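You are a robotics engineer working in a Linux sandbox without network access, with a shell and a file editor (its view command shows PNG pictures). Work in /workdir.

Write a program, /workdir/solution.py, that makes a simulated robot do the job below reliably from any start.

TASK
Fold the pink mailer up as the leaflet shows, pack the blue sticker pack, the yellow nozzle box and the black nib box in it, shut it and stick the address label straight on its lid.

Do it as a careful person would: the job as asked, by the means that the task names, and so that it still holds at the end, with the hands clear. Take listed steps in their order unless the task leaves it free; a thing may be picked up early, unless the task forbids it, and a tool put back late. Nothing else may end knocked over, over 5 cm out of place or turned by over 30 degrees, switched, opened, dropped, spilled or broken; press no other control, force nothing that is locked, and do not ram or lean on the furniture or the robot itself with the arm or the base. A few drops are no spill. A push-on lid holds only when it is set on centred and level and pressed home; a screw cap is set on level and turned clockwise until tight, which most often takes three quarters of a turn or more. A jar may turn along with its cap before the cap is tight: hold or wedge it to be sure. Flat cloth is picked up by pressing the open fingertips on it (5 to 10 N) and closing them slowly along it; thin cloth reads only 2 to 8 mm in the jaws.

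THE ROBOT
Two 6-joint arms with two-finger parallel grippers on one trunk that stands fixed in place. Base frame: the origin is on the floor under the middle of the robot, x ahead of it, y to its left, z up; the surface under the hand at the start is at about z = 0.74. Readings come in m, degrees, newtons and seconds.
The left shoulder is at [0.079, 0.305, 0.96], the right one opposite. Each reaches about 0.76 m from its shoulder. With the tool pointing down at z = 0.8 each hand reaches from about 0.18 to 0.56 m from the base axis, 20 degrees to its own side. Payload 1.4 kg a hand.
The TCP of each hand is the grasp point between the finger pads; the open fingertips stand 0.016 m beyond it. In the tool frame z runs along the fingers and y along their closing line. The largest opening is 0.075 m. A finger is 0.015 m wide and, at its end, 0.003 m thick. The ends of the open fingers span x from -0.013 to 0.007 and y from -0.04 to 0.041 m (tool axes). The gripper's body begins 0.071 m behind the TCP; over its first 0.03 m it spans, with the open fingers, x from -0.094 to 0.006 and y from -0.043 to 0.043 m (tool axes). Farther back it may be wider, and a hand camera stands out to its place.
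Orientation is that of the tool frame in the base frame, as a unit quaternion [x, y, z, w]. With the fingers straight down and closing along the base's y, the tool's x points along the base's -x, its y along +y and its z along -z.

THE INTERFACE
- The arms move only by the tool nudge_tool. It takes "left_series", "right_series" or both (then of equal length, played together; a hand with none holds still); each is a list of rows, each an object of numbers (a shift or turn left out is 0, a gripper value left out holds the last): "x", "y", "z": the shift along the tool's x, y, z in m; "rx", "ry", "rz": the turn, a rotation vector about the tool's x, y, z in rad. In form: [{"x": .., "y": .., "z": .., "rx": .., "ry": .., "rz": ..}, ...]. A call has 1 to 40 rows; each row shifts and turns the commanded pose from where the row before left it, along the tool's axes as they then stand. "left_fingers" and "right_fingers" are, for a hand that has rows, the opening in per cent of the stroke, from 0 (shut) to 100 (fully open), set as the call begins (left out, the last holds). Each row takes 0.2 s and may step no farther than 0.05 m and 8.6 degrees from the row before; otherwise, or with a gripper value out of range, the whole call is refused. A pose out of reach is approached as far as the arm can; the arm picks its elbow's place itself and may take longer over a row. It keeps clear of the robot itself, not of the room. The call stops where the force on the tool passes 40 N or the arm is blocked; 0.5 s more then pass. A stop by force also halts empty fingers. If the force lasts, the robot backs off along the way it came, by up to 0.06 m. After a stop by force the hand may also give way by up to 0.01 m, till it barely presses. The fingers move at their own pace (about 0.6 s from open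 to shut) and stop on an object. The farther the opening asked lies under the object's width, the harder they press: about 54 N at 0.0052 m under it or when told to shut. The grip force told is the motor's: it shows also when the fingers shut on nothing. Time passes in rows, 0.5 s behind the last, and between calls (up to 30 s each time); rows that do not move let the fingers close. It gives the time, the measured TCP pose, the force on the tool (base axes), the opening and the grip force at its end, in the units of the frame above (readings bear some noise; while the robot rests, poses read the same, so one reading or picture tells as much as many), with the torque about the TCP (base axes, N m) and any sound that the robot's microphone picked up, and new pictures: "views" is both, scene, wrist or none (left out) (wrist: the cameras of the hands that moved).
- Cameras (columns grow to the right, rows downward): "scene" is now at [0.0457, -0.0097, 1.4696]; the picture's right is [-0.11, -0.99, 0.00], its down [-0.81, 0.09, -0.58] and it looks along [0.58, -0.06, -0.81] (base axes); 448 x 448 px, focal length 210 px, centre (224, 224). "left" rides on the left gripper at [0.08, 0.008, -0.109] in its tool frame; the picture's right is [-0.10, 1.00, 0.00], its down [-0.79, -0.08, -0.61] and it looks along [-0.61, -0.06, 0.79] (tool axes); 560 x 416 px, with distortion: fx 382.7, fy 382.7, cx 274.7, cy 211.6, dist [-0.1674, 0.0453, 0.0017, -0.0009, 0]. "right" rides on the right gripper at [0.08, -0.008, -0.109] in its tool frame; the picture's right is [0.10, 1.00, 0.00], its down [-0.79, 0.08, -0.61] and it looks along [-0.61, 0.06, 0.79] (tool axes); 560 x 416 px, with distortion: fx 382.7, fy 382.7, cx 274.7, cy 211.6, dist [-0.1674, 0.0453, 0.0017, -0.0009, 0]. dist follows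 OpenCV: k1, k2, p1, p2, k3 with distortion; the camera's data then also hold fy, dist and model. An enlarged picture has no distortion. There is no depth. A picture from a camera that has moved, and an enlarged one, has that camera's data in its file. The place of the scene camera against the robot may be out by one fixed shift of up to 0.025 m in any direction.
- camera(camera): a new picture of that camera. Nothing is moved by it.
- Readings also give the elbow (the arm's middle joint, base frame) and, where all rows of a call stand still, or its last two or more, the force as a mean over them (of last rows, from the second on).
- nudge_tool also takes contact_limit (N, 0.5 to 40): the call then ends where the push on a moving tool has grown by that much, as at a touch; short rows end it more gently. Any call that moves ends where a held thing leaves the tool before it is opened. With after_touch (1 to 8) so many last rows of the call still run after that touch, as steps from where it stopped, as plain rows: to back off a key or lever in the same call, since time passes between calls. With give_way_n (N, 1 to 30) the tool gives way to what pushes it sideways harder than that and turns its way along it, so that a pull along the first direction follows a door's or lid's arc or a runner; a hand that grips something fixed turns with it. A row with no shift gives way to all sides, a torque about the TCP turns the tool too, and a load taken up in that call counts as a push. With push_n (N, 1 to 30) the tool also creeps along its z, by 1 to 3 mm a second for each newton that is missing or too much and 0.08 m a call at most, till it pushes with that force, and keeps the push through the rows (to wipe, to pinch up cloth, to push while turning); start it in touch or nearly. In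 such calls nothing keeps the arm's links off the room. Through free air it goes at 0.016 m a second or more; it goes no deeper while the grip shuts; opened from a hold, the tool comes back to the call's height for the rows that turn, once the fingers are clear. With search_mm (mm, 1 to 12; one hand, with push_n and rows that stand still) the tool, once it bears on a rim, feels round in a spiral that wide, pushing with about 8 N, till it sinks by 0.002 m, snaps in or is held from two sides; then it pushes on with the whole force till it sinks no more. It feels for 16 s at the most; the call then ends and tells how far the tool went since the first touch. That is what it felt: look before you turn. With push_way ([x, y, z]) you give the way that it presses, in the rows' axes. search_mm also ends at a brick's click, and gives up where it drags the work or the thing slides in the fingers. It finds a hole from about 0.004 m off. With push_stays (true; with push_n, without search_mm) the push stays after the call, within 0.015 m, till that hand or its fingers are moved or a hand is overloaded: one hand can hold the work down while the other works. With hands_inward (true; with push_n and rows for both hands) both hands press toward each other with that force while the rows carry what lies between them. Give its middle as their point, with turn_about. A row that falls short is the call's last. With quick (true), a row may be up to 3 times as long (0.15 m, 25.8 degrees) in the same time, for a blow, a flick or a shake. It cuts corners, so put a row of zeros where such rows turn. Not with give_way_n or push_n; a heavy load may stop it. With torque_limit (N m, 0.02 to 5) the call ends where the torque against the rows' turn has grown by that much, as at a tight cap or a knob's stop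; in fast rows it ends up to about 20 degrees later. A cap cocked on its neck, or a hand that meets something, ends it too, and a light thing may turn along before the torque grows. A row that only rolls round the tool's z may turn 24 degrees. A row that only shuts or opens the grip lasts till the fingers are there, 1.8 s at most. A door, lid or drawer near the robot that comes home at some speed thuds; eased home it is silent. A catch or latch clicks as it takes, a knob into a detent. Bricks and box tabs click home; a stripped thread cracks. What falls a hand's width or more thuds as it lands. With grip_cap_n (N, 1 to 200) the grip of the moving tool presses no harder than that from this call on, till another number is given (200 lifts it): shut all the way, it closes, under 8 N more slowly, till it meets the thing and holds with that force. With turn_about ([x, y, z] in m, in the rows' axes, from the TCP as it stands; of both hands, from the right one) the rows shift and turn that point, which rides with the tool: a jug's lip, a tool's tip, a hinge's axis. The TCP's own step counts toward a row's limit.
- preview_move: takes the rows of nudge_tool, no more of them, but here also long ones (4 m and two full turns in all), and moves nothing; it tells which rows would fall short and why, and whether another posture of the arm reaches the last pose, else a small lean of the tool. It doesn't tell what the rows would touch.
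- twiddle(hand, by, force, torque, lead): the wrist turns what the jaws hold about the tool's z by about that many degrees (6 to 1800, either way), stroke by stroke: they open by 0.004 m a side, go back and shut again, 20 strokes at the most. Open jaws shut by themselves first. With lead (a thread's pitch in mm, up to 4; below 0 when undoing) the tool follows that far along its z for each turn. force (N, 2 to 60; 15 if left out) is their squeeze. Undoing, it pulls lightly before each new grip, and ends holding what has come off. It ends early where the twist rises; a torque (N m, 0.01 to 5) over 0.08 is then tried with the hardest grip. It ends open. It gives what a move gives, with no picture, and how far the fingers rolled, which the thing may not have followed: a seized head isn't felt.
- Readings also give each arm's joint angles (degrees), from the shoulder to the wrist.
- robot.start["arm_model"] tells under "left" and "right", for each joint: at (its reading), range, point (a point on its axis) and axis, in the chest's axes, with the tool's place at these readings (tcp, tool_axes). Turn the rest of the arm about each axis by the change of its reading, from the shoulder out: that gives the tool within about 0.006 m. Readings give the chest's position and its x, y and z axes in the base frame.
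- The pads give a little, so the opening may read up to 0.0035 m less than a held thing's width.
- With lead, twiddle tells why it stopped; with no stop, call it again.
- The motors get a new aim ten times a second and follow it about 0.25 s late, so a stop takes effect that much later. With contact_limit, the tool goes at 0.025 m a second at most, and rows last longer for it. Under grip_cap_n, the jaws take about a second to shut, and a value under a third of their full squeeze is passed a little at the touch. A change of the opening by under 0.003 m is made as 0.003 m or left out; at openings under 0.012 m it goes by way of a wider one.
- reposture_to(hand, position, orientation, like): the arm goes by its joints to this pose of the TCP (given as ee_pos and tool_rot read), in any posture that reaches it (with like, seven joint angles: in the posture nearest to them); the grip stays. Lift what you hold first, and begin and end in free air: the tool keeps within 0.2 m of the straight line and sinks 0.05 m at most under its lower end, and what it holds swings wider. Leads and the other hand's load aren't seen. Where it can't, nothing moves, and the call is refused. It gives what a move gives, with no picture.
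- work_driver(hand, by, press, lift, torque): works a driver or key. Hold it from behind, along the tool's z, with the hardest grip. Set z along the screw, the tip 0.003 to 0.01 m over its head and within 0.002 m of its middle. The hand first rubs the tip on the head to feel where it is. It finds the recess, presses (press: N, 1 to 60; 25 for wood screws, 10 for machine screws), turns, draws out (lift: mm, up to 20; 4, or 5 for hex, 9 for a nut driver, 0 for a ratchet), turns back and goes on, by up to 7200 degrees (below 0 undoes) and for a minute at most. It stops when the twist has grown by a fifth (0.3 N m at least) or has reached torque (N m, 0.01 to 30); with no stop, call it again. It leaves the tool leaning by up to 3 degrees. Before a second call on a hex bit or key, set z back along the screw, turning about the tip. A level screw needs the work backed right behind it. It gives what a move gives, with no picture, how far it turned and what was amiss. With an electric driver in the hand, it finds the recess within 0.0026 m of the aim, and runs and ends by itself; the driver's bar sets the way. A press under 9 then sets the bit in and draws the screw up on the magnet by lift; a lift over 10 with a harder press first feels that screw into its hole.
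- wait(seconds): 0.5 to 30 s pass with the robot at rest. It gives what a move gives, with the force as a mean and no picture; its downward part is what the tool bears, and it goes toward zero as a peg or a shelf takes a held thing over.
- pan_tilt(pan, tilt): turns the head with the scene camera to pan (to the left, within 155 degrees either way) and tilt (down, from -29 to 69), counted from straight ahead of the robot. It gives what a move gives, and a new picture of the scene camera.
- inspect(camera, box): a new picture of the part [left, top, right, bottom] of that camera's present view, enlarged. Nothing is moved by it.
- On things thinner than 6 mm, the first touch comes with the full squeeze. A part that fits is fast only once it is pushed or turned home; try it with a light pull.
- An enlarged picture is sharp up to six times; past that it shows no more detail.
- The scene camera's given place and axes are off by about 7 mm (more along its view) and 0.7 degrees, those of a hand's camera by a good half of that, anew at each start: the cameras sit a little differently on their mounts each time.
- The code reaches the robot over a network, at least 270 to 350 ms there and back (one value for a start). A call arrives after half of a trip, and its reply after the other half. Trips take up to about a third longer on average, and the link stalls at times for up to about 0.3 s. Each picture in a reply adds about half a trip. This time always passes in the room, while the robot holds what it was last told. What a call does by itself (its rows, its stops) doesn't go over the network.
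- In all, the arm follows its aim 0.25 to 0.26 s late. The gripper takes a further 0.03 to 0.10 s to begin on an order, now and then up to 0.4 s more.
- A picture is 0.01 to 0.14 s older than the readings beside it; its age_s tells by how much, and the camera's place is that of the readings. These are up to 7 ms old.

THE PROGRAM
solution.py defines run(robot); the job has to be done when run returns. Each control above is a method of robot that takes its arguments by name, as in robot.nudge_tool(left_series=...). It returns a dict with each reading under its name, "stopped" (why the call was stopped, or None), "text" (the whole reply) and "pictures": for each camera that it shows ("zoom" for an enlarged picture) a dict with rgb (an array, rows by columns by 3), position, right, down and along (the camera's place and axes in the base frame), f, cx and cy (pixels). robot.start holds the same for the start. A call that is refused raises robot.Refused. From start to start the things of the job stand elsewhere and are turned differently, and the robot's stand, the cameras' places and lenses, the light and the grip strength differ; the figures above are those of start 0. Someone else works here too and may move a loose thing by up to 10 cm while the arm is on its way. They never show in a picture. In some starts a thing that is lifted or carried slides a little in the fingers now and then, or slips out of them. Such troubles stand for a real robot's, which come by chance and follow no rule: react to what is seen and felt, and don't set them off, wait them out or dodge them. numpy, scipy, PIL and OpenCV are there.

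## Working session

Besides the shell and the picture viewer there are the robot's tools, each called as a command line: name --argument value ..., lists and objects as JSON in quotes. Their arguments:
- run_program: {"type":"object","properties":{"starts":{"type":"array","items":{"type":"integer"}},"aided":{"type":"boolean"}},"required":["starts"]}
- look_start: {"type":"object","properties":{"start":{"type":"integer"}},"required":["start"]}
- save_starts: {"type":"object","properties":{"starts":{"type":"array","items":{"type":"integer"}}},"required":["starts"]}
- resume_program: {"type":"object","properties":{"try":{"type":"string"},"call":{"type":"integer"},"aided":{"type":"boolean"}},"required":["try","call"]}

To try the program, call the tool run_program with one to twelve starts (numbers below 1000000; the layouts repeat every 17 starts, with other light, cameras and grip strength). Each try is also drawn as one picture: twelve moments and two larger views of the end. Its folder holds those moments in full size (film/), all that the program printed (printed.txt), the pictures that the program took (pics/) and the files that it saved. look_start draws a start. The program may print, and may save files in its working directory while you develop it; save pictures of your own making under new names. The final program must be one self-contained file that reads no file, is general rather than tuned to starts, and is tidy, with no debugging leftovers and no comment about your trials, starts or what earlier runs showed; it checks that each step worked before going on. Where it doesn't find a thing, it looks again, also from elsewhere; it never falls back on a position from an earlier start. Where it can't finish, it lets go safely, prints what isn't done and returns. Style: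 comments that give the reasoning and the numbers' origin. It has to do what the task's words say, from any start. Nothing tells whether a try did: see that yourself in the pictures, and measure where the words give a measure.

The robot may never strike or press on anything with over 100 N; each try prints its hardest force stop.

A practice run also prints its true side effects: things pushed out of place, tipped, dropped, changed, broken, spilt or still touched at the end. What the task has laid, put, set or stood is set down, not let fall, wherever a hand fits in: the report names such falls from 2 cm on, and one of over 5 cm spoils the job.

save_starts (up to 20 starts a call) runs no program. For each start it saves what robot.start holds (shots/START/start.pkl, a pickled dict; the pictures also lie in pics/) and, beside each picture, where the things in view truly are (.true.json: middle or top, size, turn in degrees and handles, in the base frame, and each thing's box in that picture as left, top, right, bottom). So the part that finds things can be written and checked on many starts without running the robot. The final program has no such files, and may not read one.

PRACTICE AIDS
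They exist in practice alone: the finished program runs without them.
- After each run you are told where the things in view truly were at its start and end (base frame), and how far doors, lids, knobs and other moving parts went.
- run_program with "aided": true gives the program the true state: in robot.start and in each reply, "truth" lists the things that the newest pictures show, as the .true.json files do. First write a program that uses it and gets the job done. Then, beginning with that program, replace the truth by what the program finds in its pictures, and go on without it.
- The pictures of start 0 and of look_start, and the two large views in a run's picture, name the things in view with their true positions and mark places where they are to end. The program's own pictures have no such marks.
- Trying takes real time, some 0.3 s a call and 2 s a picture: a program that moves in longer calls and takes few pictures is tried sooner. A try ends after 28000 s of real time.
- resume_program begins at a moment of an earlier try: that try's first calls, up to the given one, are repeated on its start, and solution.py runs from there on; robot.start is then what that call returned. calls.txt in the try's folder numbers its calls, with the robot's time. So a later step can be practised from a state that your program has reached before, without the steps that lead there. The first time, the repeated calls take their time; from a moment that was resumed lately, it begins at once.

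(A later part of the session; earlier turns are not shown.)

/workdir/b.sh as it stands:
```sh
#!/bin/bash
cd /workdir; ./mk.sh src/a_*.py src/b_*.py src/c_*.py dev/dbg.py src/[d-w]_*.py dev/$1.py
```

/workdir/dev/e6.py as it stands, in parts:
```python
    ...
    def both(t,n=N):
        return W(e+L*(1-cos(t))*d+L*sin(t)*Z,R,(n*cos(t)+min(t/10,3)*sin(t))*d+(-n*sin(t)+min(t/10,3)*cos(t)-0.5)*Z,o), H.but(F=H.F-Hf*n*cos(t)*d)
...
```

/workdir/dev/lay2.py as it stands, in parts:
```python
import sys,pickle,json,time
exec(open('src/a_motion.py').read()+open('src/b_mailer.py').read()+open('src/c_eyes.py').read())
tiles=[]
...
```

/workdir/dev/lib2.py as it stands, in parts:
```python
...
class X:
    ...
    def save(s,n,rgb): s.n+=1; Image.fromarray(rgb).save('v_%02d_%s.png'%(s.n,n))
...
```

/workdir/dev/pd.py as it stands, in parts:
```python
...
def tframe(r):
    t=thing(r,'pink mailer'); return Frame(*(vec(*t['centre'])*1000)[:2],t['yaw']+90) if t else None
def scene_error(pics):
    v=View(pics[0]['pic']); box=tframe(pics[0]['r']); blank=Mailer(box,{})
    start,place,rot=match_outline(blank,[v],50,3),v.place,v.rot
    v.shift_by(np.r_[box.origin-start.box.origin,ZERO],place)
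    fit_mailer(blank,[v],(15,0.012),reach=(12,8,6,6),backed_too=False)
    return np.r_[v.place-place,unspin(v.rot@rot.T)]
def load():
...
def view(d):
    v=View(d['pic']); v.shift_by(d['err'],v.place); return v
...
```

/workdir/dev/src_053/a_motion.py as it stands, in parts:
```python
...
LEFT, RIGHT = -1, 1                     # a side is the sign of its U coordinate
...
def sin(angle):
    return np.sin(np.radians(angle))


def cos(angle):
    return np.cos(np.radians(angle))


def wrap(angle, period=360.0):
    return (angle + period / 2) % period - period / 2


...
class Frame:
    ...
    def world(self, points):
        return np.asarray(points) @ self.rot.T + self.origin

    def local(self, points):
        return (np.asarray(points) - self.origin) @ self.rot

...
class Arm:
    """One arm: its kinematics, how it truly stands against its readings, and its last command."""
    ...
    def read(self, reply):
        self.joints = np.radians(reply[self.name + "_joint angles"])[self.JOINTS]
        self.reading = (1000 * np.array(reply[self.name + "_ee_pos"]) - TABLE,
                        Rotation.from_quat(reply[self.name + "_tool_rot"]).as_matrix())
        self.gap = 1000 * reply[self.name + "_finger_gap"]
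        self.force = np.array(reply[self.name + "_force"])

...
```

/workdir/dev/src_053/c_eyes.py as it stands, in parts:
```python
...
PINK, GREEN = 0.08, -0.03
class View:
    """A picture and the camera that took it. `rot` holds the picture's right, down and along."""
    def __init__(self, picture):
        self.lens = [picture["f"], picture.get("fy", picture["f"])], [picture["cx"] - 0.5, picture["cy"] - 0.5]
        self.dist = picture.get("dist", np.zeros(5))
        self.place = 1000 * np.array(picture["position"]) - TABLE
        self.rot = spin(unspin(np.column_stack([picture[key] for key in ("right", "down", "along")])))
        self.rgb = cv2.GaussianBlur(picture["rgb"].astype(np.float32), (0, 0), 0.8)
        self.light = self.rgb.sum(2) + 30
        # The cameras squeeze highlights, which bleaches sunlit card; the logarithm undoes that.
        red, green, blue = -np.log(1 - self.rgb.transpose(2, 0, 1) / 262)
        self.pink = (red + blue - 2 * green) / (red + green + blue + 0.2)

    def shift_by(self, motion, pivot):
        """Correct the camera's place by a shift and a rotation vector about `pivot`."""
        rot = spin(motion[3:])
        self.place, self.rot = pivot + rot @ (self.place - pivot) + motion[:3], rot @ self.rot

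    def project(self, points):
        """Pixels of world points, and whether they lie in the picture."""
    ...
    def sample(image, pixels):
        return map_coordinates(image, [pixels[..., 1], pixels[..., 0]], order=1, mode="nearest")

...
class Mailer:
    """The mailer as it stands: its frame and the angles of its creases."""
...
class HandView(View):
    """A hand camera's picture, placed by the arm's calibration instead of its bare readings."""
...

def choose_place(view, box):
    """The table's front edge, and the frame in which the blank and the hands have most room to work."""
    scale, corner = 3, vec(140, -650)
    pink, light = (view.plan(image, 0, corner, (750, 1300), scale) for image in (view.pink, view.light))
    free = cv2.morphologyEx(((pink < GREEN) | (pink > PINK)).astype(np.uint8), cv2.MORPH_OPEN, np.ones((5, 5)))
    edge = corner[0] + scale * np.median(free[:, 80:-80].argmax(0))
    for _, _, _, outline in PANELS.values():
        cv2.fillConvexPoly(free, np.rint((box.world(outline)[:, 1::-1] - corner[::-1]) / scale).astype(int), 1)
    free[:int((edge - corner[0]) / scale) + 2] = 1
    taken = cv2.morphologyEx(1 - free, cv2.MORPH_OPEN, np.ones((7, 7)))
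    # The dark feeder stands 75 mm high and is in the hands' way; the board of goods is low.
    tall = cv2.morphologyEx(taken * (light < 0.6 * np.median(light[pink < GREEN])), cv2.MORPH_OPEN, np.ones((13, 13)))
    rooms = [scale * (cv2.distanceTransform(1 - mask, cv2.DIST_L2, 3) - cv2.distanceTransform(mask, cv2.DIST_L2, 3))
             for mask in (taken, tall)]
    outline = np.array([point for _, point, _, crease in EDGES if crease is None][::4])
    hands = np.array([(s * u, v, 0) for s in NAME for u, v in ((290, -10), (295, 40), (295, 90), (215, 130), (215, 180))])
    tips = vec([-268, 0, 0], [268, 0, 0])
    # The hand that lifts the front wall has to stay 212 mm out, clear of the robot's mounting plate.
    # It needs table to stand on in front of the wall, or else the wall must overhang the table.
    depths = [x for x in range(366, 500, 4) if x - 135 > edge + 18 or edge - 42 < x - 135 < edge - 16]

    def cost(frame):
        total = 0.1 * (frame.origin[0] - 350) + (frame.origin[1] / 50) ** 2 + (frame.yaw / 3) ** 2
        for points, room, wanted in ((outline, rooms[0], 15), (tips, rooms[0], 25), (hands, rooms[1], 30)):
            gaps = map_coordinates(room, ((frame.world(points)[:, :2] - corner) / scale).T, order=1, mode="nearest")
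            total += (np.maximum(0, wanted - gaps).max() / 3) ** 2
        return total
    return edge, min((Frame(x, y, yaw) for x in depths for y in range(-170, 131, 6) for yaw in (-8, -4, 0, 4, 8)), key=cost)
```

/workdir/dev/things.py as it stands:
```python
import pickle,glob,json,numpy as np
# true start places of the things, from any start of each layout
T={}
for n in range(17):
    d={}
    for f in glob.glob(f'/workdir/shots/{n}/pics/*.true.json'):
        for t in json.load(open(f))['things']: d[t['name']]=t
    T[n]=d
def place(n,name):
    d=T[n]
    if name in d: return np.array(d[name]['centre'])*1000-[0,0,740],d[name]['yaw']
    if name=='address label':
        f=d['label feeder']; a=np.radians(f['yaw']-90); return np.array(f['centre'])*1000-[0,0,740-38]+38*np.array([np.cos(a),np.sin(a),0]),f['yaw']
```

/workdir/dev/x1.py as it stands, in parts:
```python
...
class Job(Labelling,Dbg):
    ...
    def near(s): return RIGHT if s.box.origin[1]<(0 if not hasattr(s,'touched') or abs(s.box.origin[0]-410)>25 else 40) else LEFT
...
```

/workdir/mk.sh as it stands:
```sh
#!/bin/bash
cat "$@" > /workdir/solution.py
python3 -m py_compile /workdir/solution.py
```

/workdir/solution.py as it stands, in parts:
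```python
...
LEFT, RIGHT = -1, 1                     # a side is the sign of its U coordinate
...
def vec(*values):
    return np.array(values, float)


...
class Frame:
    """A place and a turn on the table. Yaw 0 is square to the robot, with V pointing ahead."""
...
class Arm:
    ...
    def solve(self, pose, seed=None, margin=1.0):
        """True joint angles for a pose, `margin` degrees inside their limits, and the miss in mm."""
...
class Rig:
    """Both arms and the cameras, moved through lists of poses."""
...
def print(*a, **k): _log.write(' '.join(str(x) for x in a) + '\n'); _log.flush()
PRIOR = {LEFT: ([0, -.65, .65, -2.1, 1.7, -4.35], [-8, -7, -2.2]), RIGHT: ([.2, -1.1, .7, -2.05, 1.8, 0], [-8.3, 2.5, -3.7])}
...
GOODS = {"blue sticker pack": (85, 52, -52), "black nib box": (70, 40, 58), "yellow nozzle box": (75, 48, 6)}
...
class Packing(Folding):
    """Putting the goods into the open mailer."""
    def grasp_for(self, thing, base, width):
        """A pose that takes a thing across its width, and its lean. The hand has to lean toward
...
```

View /tmp/m.png

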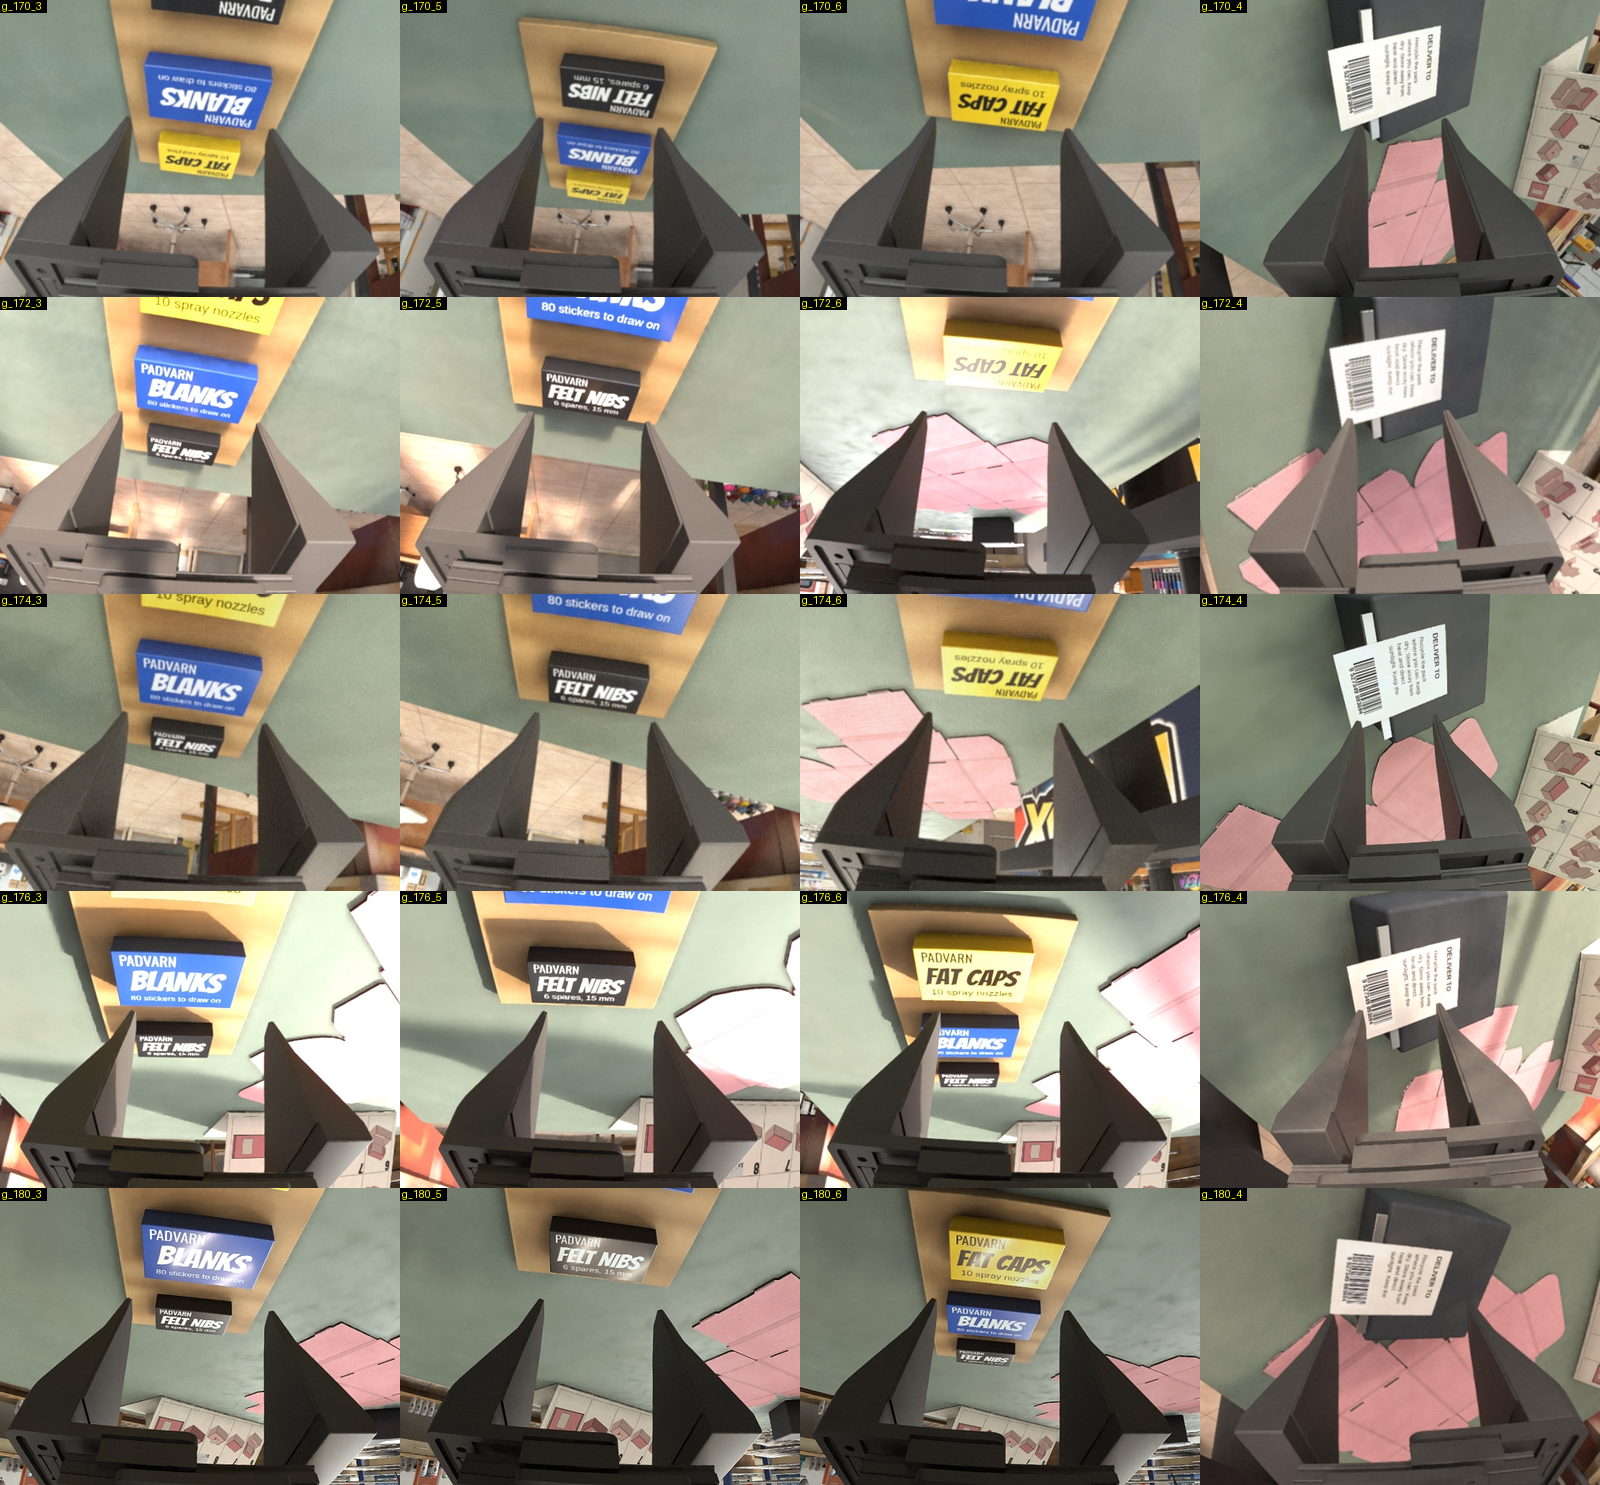

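View /tmp/m2.png

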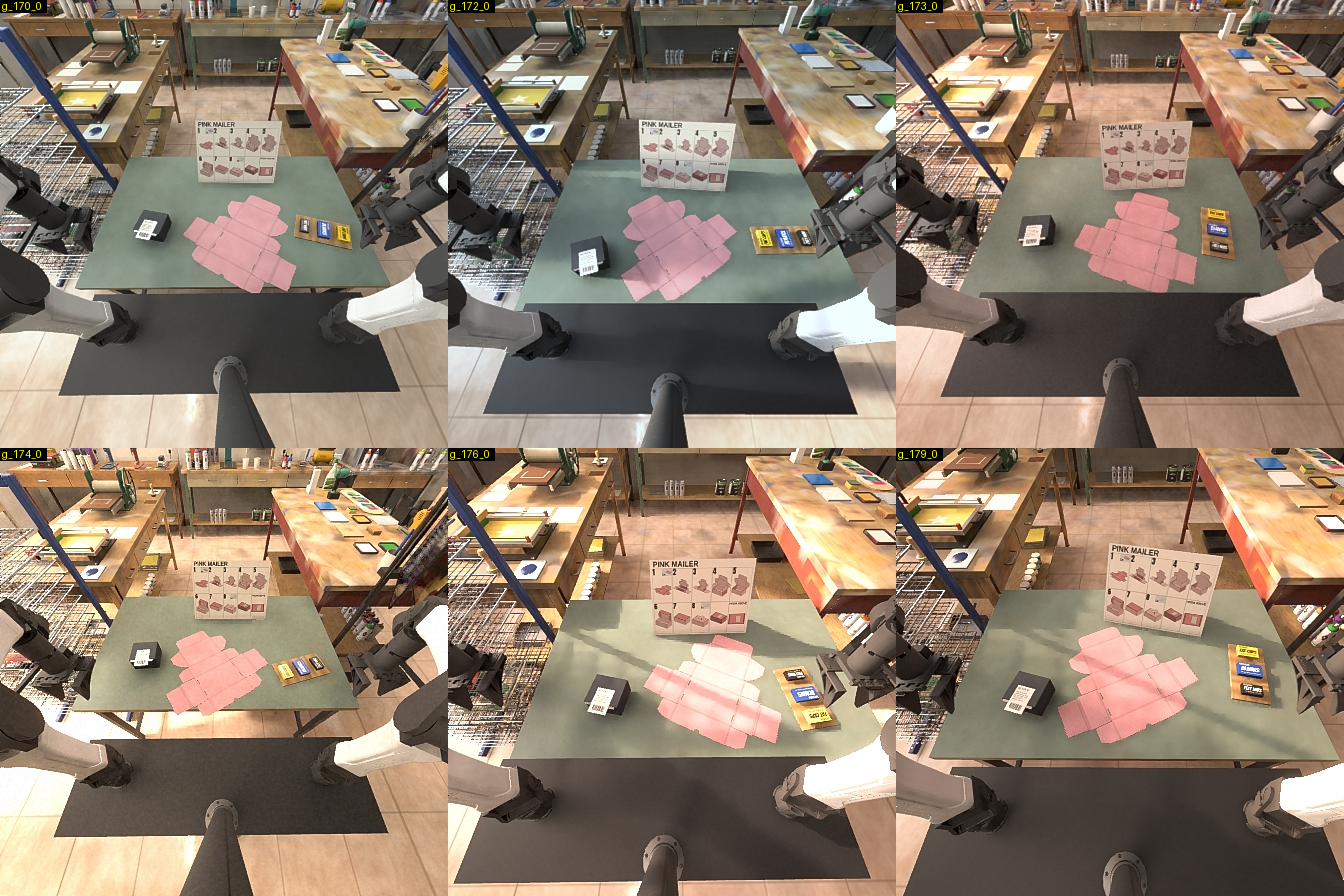

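```bash
cd /workdir; cat > dev/g1.py <<'E'
import sys,os,pickle,numpy as np
sys.path.insert(0,'/workdir/dev'); sys.path.insert(0,'/workdir'); os.environ['MOCK']='9'
from solution import *
import things
for n in range(17):
    st=pickle.load(open(f'/workdir/shots/{n}/start.pkl','rb'))
    class R: start=st
    j=Packing(); j.rig=Rig(R); 
    for side,a in j.rig.arm.items(): a.offsets=np.radians(PRIOR[side][0]); a.shift=vec(*PRIOR[side][1])
    o=[]
    for name,(l,w,u) in GOODS.items():
        p=things.place(n,name)
        if p is None: o.append('?'); continue
        c,y=p; pose,lean=j.grasp_for(Frame(c[0],c[1],y),8,w)
        q=np.degrees(j.rig.arm[RIGHT].solve(pose,j.rig.arm[RIGHT].home)[0]).round() if pose else None
        o.append(f"{name[:3]} {c[0]:.0f},{c[1]:.0f} y{y:.0f} lean {lean} J6={q[5] if pose else ''} J4={q[3] if pose else ''}|")
    print(n,*o)
print(things.T[0]['blue sticker pack'], things.T[0]['order goods board'], things.T[0]['label feeder'],things.T[0].keys())
E
python3 dev/g1.py
```

```text
0 blu 459,-447 y165 lean 24 J6=-5.0 J4=10.0| bla 482,-366 y165 lean 24 J6=6.0 J4=10.0| yel 436,-529 y165 lean 24 J6=-17.0 J4=13.0|
1 blu 301,-329 y-112 lean 24 J6=-86.0 J4=22.0| bla 222,-297 y-112 lean 24 J6=-84.0 J4=18.0| yel 380,-361 y-112 lean 24 J6=111.0 J4=44.0|
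2 blu 437,-473 y1 lean 24 J6=-27.0 J4=12.0| bla 438,-558 y1 lean 24 J6=-36.0 J4=22.0| yel 436,-388 y1 lean 24 J6=-15.0 J4=6.0|
3 blu 450,-428 y-102 lean 24 J6=91.0 J4=44.0| bla 366,-411 y-102 lean 24 J6=91.0 J4=33.0| yel 533,-445 y-102 lean 24 J6=91.0 J4=62.0|
4 blu 513,-386 y16 lean 24 J6=-28.0 J4=19.0| bla 537,-468 y16 lean 24 J6=-36.0 J4=30.0| yel 489,-305 y16 lean 24 J6=-18.0 J4=12.0|
5 blu 557,-517 y-114 lean 24 J6=-95.0 J4=58.0| bla 479,-483 y-114 lean 24 J6=97.0 J4=57.0| yel 635,-552 y-114 lean None J6= J4=|
6 blu 400,-515 y98 lean 24 J6=53.0 J4=22.0| bla 485,-503 y98 lean 24 J6=60.0 J4=36.0| yel 316,-528 y98 lean 24 J6=44.0 J4=11.0|
7 blu 563,-487 y86 lean 24 J6=78.0 J4=68.0| bla 648,-494 y86 lean None J6= J4=| yel 478,-480 y86 lean 24 J6=76.0 J4=43.0|
8 blu 483,-454 y150 lean 24 J6=10.0 J4=14.0| bla 525,-380 y150 lean 24 J6=21.0 J4=19.0| yel 441,-528 y150 lean 24 J6=-1.0 J4=12.0|
9 blu 521,-464 y-101 lean 24 J6=87.0 J4=58.0| bla 438,-447 y-101 lean 24 J6=86.0 J4=41.0| yel 605,-480 y-101 lean None J6= J4=|
10 blu 405,-391 y125 lean 24 J6=43.0 J4=12.0| bla 474,-342 y125 lean 24 J6=52.0 J4=23.0| yel 336,-441 y125 lean 24 J6=31.0 J4=3.0|
11 blu 361,-365 y14 lean 24 J6=-29.0 J4=2.0| bla 381,-447 y14 lean 24 J6=-41.0 J4=11.0| yel 341,-282 y14 lean 24 J6=-12.0 J4=-4.0|
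12 blu 416,-396 y-5 lean 24 J6=-11.0 J4=4.0| bla 408,-481 y-5 lean 24 J6=-23.0 J4=9.0| yel 423,-312 y-5 lean 24 J6=3.0 J4=3.0|
13 blu 414,-384 y103 lean 24 J6=69.0 J4=25.0| bla 497,-364 y103 lean 24 J6=73.0 J4=39.0| yel 332,-403 y103 lean 24 J6=63.0 J4=14.0|
14 blu 549,-402 y63 lean 24 J6=-80.0 J4=55.0| bla 624,-441 y63 lean None J6= J4=| yel 473,-364 y63 lean 24 J6=-77.0 J4=37.0|
15 blu 455,-504 y-50 lean 24 J6=24.0 J4=16.0| bla 390,-559 y-50 lean 24 J6=13.0 J4=10.0| yel 520,-449 y-50 lean 24 J6=33.0 J4=25.0|
16 blu 521,-556 y-37 lean 24 J6=8.0 J4=26.0| bla 470,-624 y-37 lean 24 J6=-1.0 J4=25.0| yel 572,-488 y-37 lean 24 J6=17.0 J4=32.0|
{'name': 'blue sticker pack', 'centre': [0.459, -0.447, 0.756], 'size': [0.085, 0.052, 0.016], 'yaw': 165.0, 'tilt': 0, 'foot_top_z': [0.748, 0.764]} {'name': 'order goods board', 'centre': [0.459, -0.447, 0.744], 'size': [0.13, 0.25, 0.008], 'yaw': 165.0, 'tilt': 0, 'foot_top_z': [0.74, 0.748]} {'name': 'label feeder', 'centre': [0.469, 0.331, 0.777], 'size': [0.12, 0.118, 0.075], 'yaw': -102.0, 'tilt': 0, 'foot_top_z': [0.74, 0.815], 'box': [181, 151, 313, 288]} dict_keys(['pink mailer', 'blue sticker pack', 'pink mailer inside', 'yellow nozzle box', 'black nib box', 'address label', 'label feeder', 'pink mailer right inner wall', 'pink mailer right wall top', 'pink mailer right outer wall', 'pink mailer right back ear', 'pink mailer right front ear', 'pink mailer right lid wing', 'pink mailer back wall', 'pink mailer left front ear', 'order goods board'])
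```

```bash
cd /workdir; cat > dev/g2.py <<'E'
exec(open('/workdir/dev/pd.py').read())
import things
np.set_printoptions(precision=2)
def stat(v,r):
    f=tframe(r); m=Mailer(f,{})
    pts=f.world(np.array([(u,w,3) for u in range(-80,81,8) for w in range(-120,300,8)]))
    px,seen=v.project(pts); c=v.sample(v.pink,px[seen]) if seen.any() else [0]
    tb=f.world(np.array([(s*u,w,0) for s in (-1,1) for u in range(175,230,6) for w in range(85,260,8)])); px,seen=v.project(tb); t=v.sample(v.pink,px[seen]) if seen.any() else [0]
    return f"card {np.percentile(c,[5,50])} table {np.percentile(t,[10,50,75])} p5 {np.percentile(v.pink,5):.2f}"
for n in range(170,182):
    pics,st=pickle.load(open(f'runs/054_start{n}/keep.pkl','rb'))
    print(n,stat(View(pics[0]['pic']),pics[0]['r']),'R',np.percentile(View(pics[5]['pic']).pink,[5,15]),'L',np.percentile(View(pics[4]['pic']).pink,[5,15]))
for n in range(17):
    st=pickle.load(open(f'shots/{n}/start.pkl','rb')); print(n,stat(View(st['pictures']['scene']),{'truth':[things.T[n]['pink mailer']]}),*[np.percentile(View(st['pictures'][k]).pink,[5,15]) for k in('right','left')])
E
python3 dev/g2.py
```

```text
170 card [0.2  0.23] table [-0.1 -0.1 -0.1] p5 -0.10 R [-0.1  -0.09] L [-0.11 -0.1 ]
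171 card [0.18 0.2 ] table [-0.09 -0.09 -0.08] p5 -0.08 R [-0.1  -0.09] L [-0.1  -0.09]
172 card [0.17 0.18] table [-0.08 -0.07 -0.06] p5 -0.10 R [-0.1  -0.09] L [-0.09 -0.08]
173 card [0.25 0.28] table [-0.06 -0.05 -0.05] p5 -0.05 R [-0.09 -0.08] L [-0.09 -0.08]
174 card [0.32 0.36] table [-0.09 -0.08 -0.07] p5 -0.08 R [-0.11 -0.1 ] L [-0.12 -0.11]
175 card [0.17 0.22] table [-0.1  -0.09 -0.09] p5 -0.10 R [-0.1  -0.09] L [-0.09 -0.09]
176 card [-0.06  0.09] table [-0.07 -0.06 -0.03] p5 -0.07 R [-0.16 -0.12] L [-0.1  -0.07]
177 card [0.22 0.26] table [-0.1  -0.09 -0.08] p5 -0.09 R [-0.09 -0.08] L [-0.11 -0.1 ]
178 card [0.27 0.31] table [-0.09 -0.08 -0.06] p5 -0.08 R [-0.07 -0.06] L [-0.07 -0.07]
179 card [0.27 0.33] table [-0.06 -0.06 -0.05] p5 -0.06 R [-0.12 -0.11] L [-0.08 -0.08]
180 card [0.2  0.22] table [-0.08 -0.07 -0.01] p5 -0.08 R [-0.09 -0.08] L [-0.07 -0.07]
181 card [0.21 0.23] table [-0.07 -0.06 -0.06] p5 -0.07 R [-0.08 -0.07] L [-0.07 -0.07]
0 card [0.18 0.24] table [-0.1  -0.09 -0.08] p5 -0.09 [-0.11 -0.1 ] [-0.1  -0.09]
1 card [0.02 0.21] table [-0.07 -0.    0.01] p5 -0.06 [-0.09 -0.09] [-0.11 -0.1 ]
2 card [0.01 0.18] table [-0.07 -0.03  0.  ] p5 -0.07 [-0.06 -0.06] [-0.09 -0.08]
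3 card [0.04 0.2 ] table [-0.07 -0.05  0.01] p5 -0.06 [-0.09 -0.07] [-0.09 -0.07]
4 card [0.   0.02] table [-0.07 -0.06  0.01] p5 -0.06 [-0.09 -0.08] [-0.07 -0.06]
5 card [0.28 0.32] table [-0.09 -0.09 -0.08] p5 -0.09 [-0.08 -0.08] [-0.09 -0.09]
6 card [0.1  0.16] table [-0.09  0.02  0.05] p5 -0.08 [-0.1  -0.08] [-0.12 -0.1 ]
7 card [0.24 0.27] table [-0.07 -0.07 -0.07] p5 -0.07 [-0.09 -0.08] [-0.1  -0.09]
8 card [0.01 0.24] table [-0.07  0.    0.01] p5 -0.07 [-0.08 -0.07] [-0.08 -0.07]
9 card [0.36 0.4 ] table [-0.07 -0.06 -0.05] p5 -0.07 [-0.09 -0.09] [-0.1 -0.1]
10 card [-0.    0.11] table [-0.08 -0.07  0.  ] p5 -0.08 [-0.09 -0.09] [-0.1  -0.09]
11 card [-0.01  0.21] table [-0.09 -0.08 -0.07] p5 -0.08 [-0.11 -0.1 ] [-0.09 -0.08]
12 card [0.22 0.26] table [-0.08 -0.07 -0.07] p5 -0.07 [-0.07 -0.07] [-0.08 -0.08]
13 card [0.03 0.23] table [-0.11 -0.08 -0.06] p5 -0.09 [-0.11 -0.09] [-0.08 -0.08]
14 card [0.23 0.27] table [-0.1  -0.09 -0.08] p5 -0.09 [-0.09 -0.09] [-0.12 -0.11]
15 card [0.19 0.24] table [-0.09 -0.07 -0.07] p5 -0.09 [-0.09 -0.09] [-0.1 -0.1]
16 card [0.24 0.27] table [-0.09 -0.09 -0.08] p5 -0.09 [-0.08 -0.07] [-0.08 -0.08]
```

```bash
cd /workdir; python3 - <<'E'
import re
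s=open('src/c_eyes.py').read()
s=s.replace("""        self.pink = (red + blue - 2 * green) / (red + green + blue + 0.2)
""","""        self.pink = (red + blue - 2 * green) / (red + green + blue + 0.2)
        self.pink[(self.rgb[..., 0] > 248) & (red > 0.95 * green)] = 2 * PINK
""")
s=s.replace('''def choose_place(''','''def likeness(view, colour):
    """How strongly each pixel has a colour, on a scale on which a thing stands out from its ground by 1 or more."""
    red, green, blue = view.rgb.transpose(2, 0, 1) / view.light
    bluish = ((blue - np.maximum(red, green)) / 0.12).clip(0, 1.5)
    if colour == "blue":
        return bluish
    if colour == "yellow":              # the board is orange: much like yellow, but with less green
        return (np.minimum(green - blue, 2 * green - red - blue) / 0.08).clip(0, 2.5)
    if colour == "black":
        return -1.5 * np.log(view.light) - 2 * bluish - 6 * abs(red - blue)
    return np.log(view.light) - 6 * abs(red - blue)


def find_block(view, colour, size, base, near, span, yaws, scale):
    """A block of a colour and size (length, width, height) standing at height `base` within `span` of `near`.

    Returns its frame, with V along its length, and its least contrast with the ground on any side.
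    """
    length, width, height = size
    half = int((span + length / 2 + 14) / scale)
    corner, image = near[:2] - half * scale, likeness(view, colour).astype(np.float32)
    top, foot = (view.plan(image, z, corner, [(2 * half + 0.5) * scale] * 2, scale) for z in (base + height, base))
    # Closing wipes out the print. Only what shows in both plans is sure to be top, and not a side face.
    top, foot = (cv2.morphologyEx(p, cv2.MORPH_CLOSE, np.ones((int(9 / scale) | 1,) * 2)) for p in (top, foot))
    plan, best = (top + np.minimum(top, foot)) / 2, (None, 0.0, -np.inf)
    along, across, band = (round(x / scale) for x in (length / 2, width / 2, 5))
    for yaw in yaws:
        warp = cv2.getRotationMatrix2D((half, half), -yaw, 1)
        turned = cv2.warpAffine(plan, warp, plan.shape, borderMode=cv2.BORDER_REPLICATE)
        sides = []
        for axis, reach, strip in ((0, along, (2 * across - 1, band)), (1, across, (band, 2 * along - 1))):
            strips = cv2.blur(turned, strip, anchor=(-1, 0) if axis == 0 else (0, -1))
            sides += [np.roll(strips, band - reach, axis) - np.roll(strips, -reach, axis),
                      np.roll(strips, reach - 1, axis) - np.roll(strips, reach - 1 + band, axis)]
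        least = np.min(sides, 0)
        score = np.minimum(sides, least + 0.5).mean(0) + least
        score[np.hypot(*np.ogrid[-half:half + 1, -half:half + 1]) * scale > span] = -np.inf
        row, column = np.unravel_index(score.argmax(), score.shape)
        if score[row, column] > best[2]:
            spot = cv2.invertAffineTransform(warp) @ (column, row, 1)
            best = Frame(*(corner + scale * spot[::-1]), yaw), least[row, column], score[row, column]
    return best[:2]


def choose_place(''')
open('src/c_eyes.py','w').write(s)
E
./b.sh x1; cat > dev/g3.py <<'E'
exec(open('/workdir/dev/pd.py').read())
import things
def err(f,c,y): 
    if f is None: return 'none'
    d=Frame(c[0],c[1],y).local(f.origin); return f"{d[0]:.0f},{d[1]:.0f},{wrap(f.yaw-y,180):.0f}"
for n in range(170,182):
    pics,st=pickle.load(open(f'runs/054_start{n}/keep.pkl','rb'))
    e=scene_error(pics); o=[]; t0=time.process_time()
    def sv(i):
        v=View(pics[i]['pic']); v.shift_by(e,v.place); return v
    for (name,(l,w,u)),i in zip(GOODS.items(),(3,5,6)):
        c,y=things.place(n%17,name); col=name.split()[0]
        f,s=find_block(sv(1),col,(l,w,16),8,vec(450,-430,0),260,range(0,180,6),2.5)
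        f2,s2=find_block(sv(1),col,(l,w,16),8,f.origin,8,f.yaw+np.arange(-6,7,1.5),1)
        class R: start=st
        arm=Arm(st,RIGHT); arm.offsets=np.radians(PRIOR[RIGHT][0]); arm.shift=vec(*PRIOR[RIGHT][1]); arm.read(pics[i]['r'])
        f3,s3=find_block(HandView(pics[i]['pic'],arm),col,(l,w,16),8,f2.origin,25,f2.yaw+np.arange(-9,10,1.5),1)
        o.append(f"{col[:3]} {err(f,c,y)}({s:.1f}) {err(f2,c,y)}({s2:.1f}) W{err(f3,c,y)}({s3:.1f})|")
    c,y=things.place(n%17,'address label'); y+=90
    f,s=find_block(sv(0),'white',(90,60,0),75,vec(420,330,0),260,range(-60,61,6),2.5)
    f2,s2=find_block(sv(2),'white',(90,60,0),75,f.origin,15,f.yaw+np.arange(-9,10,1),1)
    arm=Arm(st,LEFT); arm.offsets=np.radians(PRIOR[LEFT][0]); arm.shift=vec(*PRIOR[LEFT][1]); arm.read(pics[4]['r'])
    f3,s3=find_block(HandView(pics[4]['pic'],arm),'white',(90,60,0),75,f2.origin,25,f2.yaw+np.arange(-9,10,1),1)
    print(n,*o,f"lab {err(f,c,y)}({s:.1f}) {err(f2,c,y)}({s2:.1f}) W{err(f3,c,y)}({s3:.1f})",round(time.process_time()-t0,1))
E
python3 dev/g3.py
```

```text
170 blu 2,-3,3(0.4) 1,-3,0(0.6) W-22,-10,8(0.3)| bla -80,1,-9(0.2) -81,-0,-4(0.2) W-96,-16,-8(-0.1)| yel 2,-3,3(0.7) 2,-4,2(0.7) W-18,-7,10(0.0)| lab 2,-5,0(0.3) 3,-5,1(0.6) W-1,5,-3(0.2) 0.4
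171 blu 0,-1,-2(0.5) -1,-1,-0(0.6) W17,-1,-10(0.3)| bla -110,-17,-86(0.3) -107,-17,-80(0.3) W-91,-0,-71(0.1)| yel 0,-0,-2(0.6) -1,-1,-0(0.6) W12,-0,-10(0.3)| lab 1,-2,0(0.3) 2,-2,0(0.7) W-15,4,8(0.2) 0.4
172 blu -6,-2,-1(0.4) -5,-1,0(0.6) W19,-0,-6(0.5)| bla -31,-7,5(0.5) -32,-8,4(0.6) W-8,-4,-6(0.2)| yel -3,-1,-1(0.8) -4,-1,-1(0.8) W14,-0,-10(0.2)| lab 2,1,-5(0.3) 1,-0,1(0.7) W3,2,-5(0.6) 0.4
173 blu 2,-1,0(0.5) 2,0,0(0.5) W-18,11,8(0.2)| bla 7,-2,12(0.4) 6,-2,8(0.5) W-18,5,10(0.1)| yel 2,0,0(0.6) 2,1,0(0.6) W-22,2,-9(0.2)| lab 4,2,1(0.3) 3,2,0(0.7) W-5,7,-4(0.4) 0.4
174 blu -7,-6,-10(0.1) -7,-5,-4(0.2) W15,3,-6(0.6)| bla -11,-4,14(0.2) -11,-5,10(0.2) W-0,-0,11(0.3)| yel -6,-1,2(0.3) -6,-2,8(0.3) W-5,-0,0(0.7)| lab 0,-0,-4(0.3) 1,1,1(0.8) W8,4,-6(0.0) 0.4
175 blu 1,-1,0(0.3) -1,-2,-4(0.3) W-17,3,0(0.4)| bla -82,-3,-6(0.4) -81,-1,-8(0.1) W-104,2,-6(0.2)| yel -1,-1,0(0.4) -0,-1,0(0.5) W-24,4,9(0.1)| lab 3,-0,0(0.3) 2,-0,0(0.7) W6,9,7(0.2) 0.4
176 blu -1,2,-2(0.5) -1,1,-0(0.6) W13,-15,-8(0.2)| bla -100,2,-2(0.4) -99,1,-0(0.4) W-79,-12,-10(0.0)| yel 1,3,-2(0.4) 0,2,-2(0.4) W8,-21,-8(0.1)| lab 1,-0,1(0.4) 2,-0,0(0.8) W25,9,-9(0.1) 0.4
177 blu 4,2,4(0.3) -3,1,-0(0.4) W-5,-3,-0(0.5)| bla -2,2,-8(0.3) -1,1,-5(0.3) W-2,-1,-0(0.6)| yel 2,2,-2(0.5) 3,1,1(0.5) W-5,-3,-2(0.3)| lab 1,-1,-2(0.3) 2,-1,0(0.8) W-4,0,0(0.8) 0.4Traceback (most recent call last):
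  File "/workdir/dev/g3.py", line 16, in <module>
    arm=Arm(st,RIGHT); arm.offsets=np.radians(PRIOR[RIGHT][0]); arm.shift=vec(*PRIOR[RIGHT][1]); arm.read(pics[i]['r'])
                                                                                                          ~~~~^^^
IndexError: list index out of range
```

```bash
cd /workdir; cat > dev/g4.py <<'E'
exec(open('/workdir/dev/pd.py').read())
import things
rows=[]
for n in (170,174,176,180):
    pics,st=pickle.load(open(f'runs/054_start{n}/keep.pkl','rb')); e=scene_error(pics); row=[]
    for (name,(l,w,u)),i in zip(GOODS.items(),(3,5,6)):
        c,y=things.place(n%17,name); col=name.split()[0]
        v=View(pics[1]['pic']); v.shift_by(e,v.place)
        arm=Arm(st,RIGHT); arm.offsets=np.radians(PRIOR[RIGHT][0]); arm.shift=vec(*PRIOR[RIGHT][1]); arm.read(pics[i]['r'])
        for vv in (v,HandView(pics[i]['pic'],arm)):
            im=likeness(vv,col).astype(np.float32); p=vv.plan(im,24,c[:2]-100,(200,200),1); p=p-np.median(p)
            g=cv2.cvtColor((100+60*p).clip(0,255).astype(np.uint8),cv2.COLOR_GRAY2RGB)
            cv2.polylines(g,[np.rint(Frame(100,100,y).world([(a*w/2,b*l/2,0) for a,b in((1,1),(1,-1),(-1,-1),(-1,1))])[:,1::-1]).astype(int)],True,(255,0,0))
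            row.append(g[::-1,::-1])
    rows.append(np.hstack(row))
Image.fromarray(np.vstack(rows)).save('/tmp/m.png')
E
python3 dev/g4.py
```

```text
(no output)
```

View /tmp/m.png

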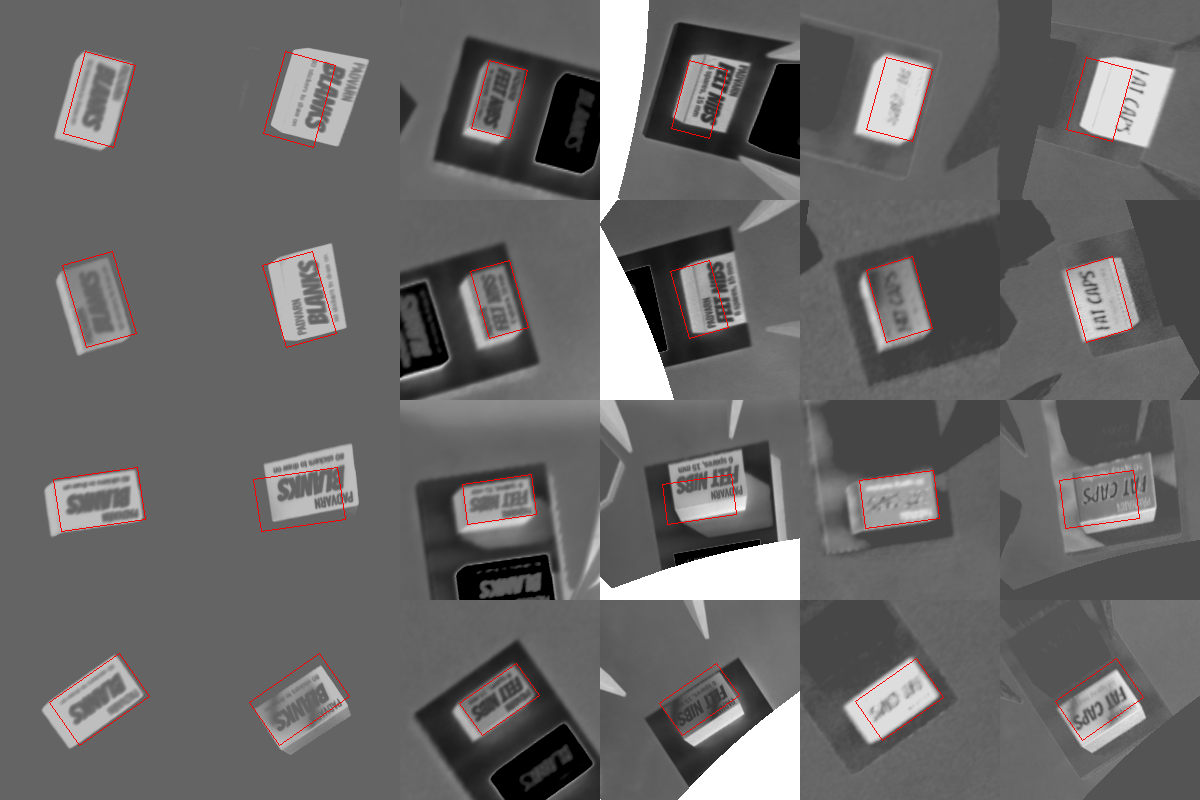

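```bash
cd /workdir; python3 - <<'E'
import re
s=open('src/c_eyes.py').read()
s=s.replace("""        red, green, blue = -np.log(1 - self.rgb.transpose(2, 0, 1) / 262)
        self.pink = (red + blue - 2 * green) / (red + green + blue + 0.2)
""","""        self.hue = -np.log(1 - self.rgb.transpose(2, 0, 1) / 262)
        self.hue /= self.hue.sum(0) + 0.2
        red, green, blue = self.hue
        self.pink = red + blue - 2 * green
""")
a=s.index('def likeness'); b=s.index('def find_block')
s=s[:a]+'''def likeness(view, colour):
    """How well each pixel fits a colour, from 0 to 1. The ramps begin where board and table end."""
    def ramp(values, none, full):
        return ((values - none) / (full - none)).clip(0, 1)
    red, green, blue = view.hue
    if colour == "blue":
        return ramp(blue - np.maximum(red, green), 0.02, 0.12)
    if colour == "yellow":              # the board is orange: much like yellow, but redder
        return ramp(green - blue - 0.5 * (red - green - 0.1).clip(0), 0.11, 0.21)
    bright = np.log(view.light / np.median(view.light))
    if colour == "black":               # its gloss can make it as bright as the table, but never as green
        grey = ramp(red - blue, 0.2, 0.1) * ramp(blue - red, 0.16, 0.08)
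        return grey * (ramp(view.pink, -0.06, -0.02) * ramp(bright, 0.5, 0.1) + ramp(bright, -0.1, -0.7)) / 2
    return ramp(bright, -0.3, 0.5) * ramp(view.pink, -0.1, -0.04)


'''+s[b:]
s=s.replace("int(9 / scale) | 1","int(13 / scale) | 1")
open('src/c_eyes.py','w').write(s)
s=open('dev/g3.py').read()
s=s.replace("for (name,(l,w,u)),i in zip(GOODS.items(),(3,5,6)):","for (name,(l,w,u)) in GOODS.items():")
a=s.index("        class R"); b=s.index("    c,y=things.place(n%17,'address")
s=s[:a]+'''        o.append(f"{col[:3]} {err(f,c,y)}({s:.1f}) {err(f2,c,y)}({s2:.1f})|")\n'''+s[b:]
a=s.index("    arm=Arm(st,LEFT"); b=s.index("    print(n")
s=s[:a]+s[b:].replace(' W{err(f3,c,y)}({s3:.1f})','')
open('dev/g3.py','w').write(s)
E
./b.sh x1; python3 dev/g3.py
```

```text
170 blu 2,-3,3(0.4) 1,-3,0(0.4)| bla 3,1,9(0.1) 2,-0,3(0.1)| yel 2,-3,3(0.3) 2,-4,0(0.3)| lab 3,-4,-6(0.2) 4,-5,1(0.5) 0.4
171 blu 0,-1,-2(0.4) -1,0,-0(0.4)| bla -4,2,-8(0.1) 0,-1,-2(0.3)| yel 0,-0,-2(0.4) 0,1,-0(0.4)| lab 1,-2,0(0.3) 2,-2,0(0.7) 0.4
172 blu -6,-2,-1(0.3) -5,-1,0(0.4)| bla -27,-7,17(0.1) -27,-7,14(0.1)| yel -3,-1,-1(0.3) -4,-1,-1(0.4)| lab -2,7,-17(0.1) -3,1,-9(0.2) 0.4
173 blu 2,-1,0(0.4) 2,0,0(0.4)| bla 1,-1,0(0.3) 6,-3,2(0.3)| yel 2,3,0(0.2) 2,2,0(0.3)| lab 4,2,1(0.2) 3,1,-1(0.7) 0.4
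174 blu -2,-4,2(0.3) -2,-4,2(0.3)| bla -3,-4,2(0.1) -10,-4,-4(0.2)| yel -3,-1,2(0.4) -3,-2,0(0.3)| lab 1,2,2(0.3) 2,1,1(0.6) 0.4
175 blu 1,-1,0(0.3) -0,-1,0(0.3)| bla 7,-1,6(0.2) 7,-3,4(0.2)| yel 1,-1,0(0.3) 0,-0,0(0.4)| lab 3,-0,0(0.2) 2,-1,0(0.7) 0.4
176 blu 1,2,-2(0.4) -1,1,-0(0.4)| bla -2,1,-2(0.2) -3,0,-0(0.2)| yel -1,4,-2(0.4) -0,2,-0(0.4)| lab 1,-0,1(0.3) 2,-0,1(0.7) 0.4
177 blu 5,-0,4(0.3) -2,1,1(0.3)| bla -3,1,4(0.2) -3,1,-0(0.2)| yel 2,2,-2(0.3) 2,1,-0(0.4)| lab 1,-1,-2(0.2) 2,-1,1(0.6) 0.4
178 blu -1,1,0(0.3) -1,2,0(0.4)| bla -2,3,6(0.1) -1,2,2(0.1)| yel -1,1,0(0.2) -1,2,2(0.4)| lab 2,3,-2(0.3) 2,2,0(0.7) 0.4
179 blu -4,-6,-1(0.4) -4,-5,0(0.3)| bla -1,-4,-1(0.2) 3,-5,0(0.2)| yel -3,-4,-1(0.3) -2,-5,0(0.3)| lab 3,-2,-2(0.3) 3,-2,1(0.6) 0.4
180 blu 3,2,1(0.4) 2,1,1(0.4)| bla 1,0,1(0.2) 1,0,-0(0.2)| yel 4,2,1(0.3) 4,3,1(0.4)| lab 0,0,4(0.2) 1,-1,1(0.5) 0.4
181 blu -3,-1,-2(0.4) -2,-1,-0(0.4)| bla -2,-1,-2(0.3) -2,-2,-0(0.3)| yel -3,-2,-2(0.4) -3,-2,-0(0.4)| lab 1,0,-5(0.3) 2,-1,0(0.6) 0.4
```

```bash
cd /workdir; python3 - <<'E'
s=open('src/c_eyes.py').read()
a=s.index('def find_block'); b=s.index('def choose_place')
s=s[:a]+'''def find_block(view, colour, size, base, near, span, yaws, scale):
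    """A block of a colour and size (length, width, height) standing at height `base` within `span` of `near`.

    Returns its frame, with V along its length, and by how much it stands out: 1 at best.
    """
    length, width, height = size
    half, reach = (int((r + np.hypot(length, width) / 2 + 8) / scale) for r in (span, 0))
    corner, image = near[:2] - half * scale, likeness(view, colour)
    # Closing wipes out the print. Its side faces show in one plan or the other, but not in both.
    top, foot = (cv2.morphologyEx(view.plan(image, z, corner, [(2 * half + 0.5) * scale] * 2, scale),
                                  cv2.MORPH_CLOSE, np.ones((int(13 / scale) | 1,) * 2)) for z in (base + height, base))
    x, y = scale * np.mgrid[-reach:reach + 1, -reach:reach + 1].astype(np.float32)
    best = (None, -np.inf)
    for yaw in yaws:
        beyond = np.maximum(abs(x * cos(yaw) + y * sin(yaw)) - length / 2, abs(y * cos(yaw) - x * sin(yaw)) - width / 2)
        inside, outline = ((0.5 + (margin - beyond) / scale).clip(0, 1).astype(np.float32) for margin in (0, 8))
        score = (cv2.matchTemplate(top, inside / inside.sum(), cv2.TM_CCORR)
                 - cv2.matchTemplate(np.minimum(top, foot), (outline - inside) / (outline - inside).sum(), cv2.TM_CCORR))
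        peak, (column, row) = cv2.minMaxLoc(score)[1::2]
        if peak > best[1]:
            best = Frame(*(corner + scale * vec(row + reach, column + reach)), yaw), peak
    return best


'''+s[b:]
open('src/c_eyes.py','w').write(s)
E
./b.sh x1; python3 dev/g3.py
```

```text
170 blu 2,-0,-3(0.9) 2,-1,0(0.9)| bla -246,-217,-33(0.5) -248,-215,-30(0.6)| yel 2,-3,-3(0.8) 2,-4,0(0.8)| lab 3,-4,0(0.5) 4,-5,1(0.7) 0.4
171 blu 1,-1,-2(0.9) 0,-0,-0(0.9)| bla 0,-2,4(0.7) 1,-1,1(0.8)| yel 0,-1,-2(0.9) 0,0,1(0.9)| lab 0,-1,0(0.7) 1,-2,0(0.9) 0.4
172 blu -6,-2,-1(0.9) -5,-3,0(1.0)| bla -28,-8,11(0.5) -30,-7,8(0.5)| yel -3,-1,-1(0.8) -3,-1,-1(0.8)| lab 151,-144,19(0.4) 142,-126,10(0.3) 0.4
173 blu 5,1,0(0.8) 4,-1,2(0.9)| bla 4,-3,0(0.7) 5,-3,2(0.7)| yel 3,1,0(0.8) 3,1,0(0.8)| lab 4,1,1(0.6) 4,1,0(0.8) 0.4
174 blu -5,-4,2(0.8) -5,-4,0(0.8)| bla -10,-5,2(0.5) -8,-4,0(0.6)| yel -4,-3,2(0.8) -2,-2,0(0.9)| lab 3,-0,2(0.6) 2,1,1(0.8) 0.4
175 blu 3,-1,0(0.9) 3,-1,2(0.9)| bla 5,-1,0(0.6) 4,-2,3(0.7)| yel 1,-2,0(0.9) 0,-1,0(0.9)| lab 0,-1,0(0.7) 1,-1,0(0.9) 0.4
176 blu 0,2,-2(0.8) -1,2,1(0.9)| bla -5,4,-2(0.7) -4,4,1(0.8)| yel -1,3,-2(0.9) -1,3,1(0.9)| lab 3,1,1(0.7) 2,-0,0(0.8) 0.4
177 blu -1,2,-2(0.9) -1,1,-0(0.9)| bla -3,4,-2(0.7) -2,3,-0(0.7)| yel 2,0,-2(0.9) 1,1,-0(0.9)| lab 1,-2,4(0.6) 2,-1,0(0.8) 0.4
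178 blu -0,3,0(0.9) -1,2,0(1.0)| bla -182,-255,-24(0.6) -181,-255,-26(0.6)| yel -0,1,0(0.9) -1,2,0(0.9)| lab 2,3,-2(0.6) 2,2,0(0.8) 0.4
179 blu -0,-7,-1(0.9) -0,-6,0(0.9)| bla 1,-4,-1(0.6) 2,-5,-1(0.6)| yel -2,-5,-1(0.9) -2,-5,0(0.9)| lab 3,-1,4(0.6) 3,-1,1(0.8) 0.4
180 blu 2,3,1(0.9) 2,3,1(1.0)| bla 1,5,1(0.6) 1,5,1(0.6)| yel 3,2,1(0.9) 4,3,1(0.9)| lab 1,-1,-2(0.5) 2,-1,1(0.8) 0.4
181 blu -3,-3,-2(0.9) -3,-2,-0(0.9)| bla -5,-2,-2(0.7) -4,-3,-0(0.8)| yel -3,-3,-2(0.9) -2,-2,-0(0.9)| lab 3,-0,1(0.6) 1,-1,0(0.8) 0.4
```

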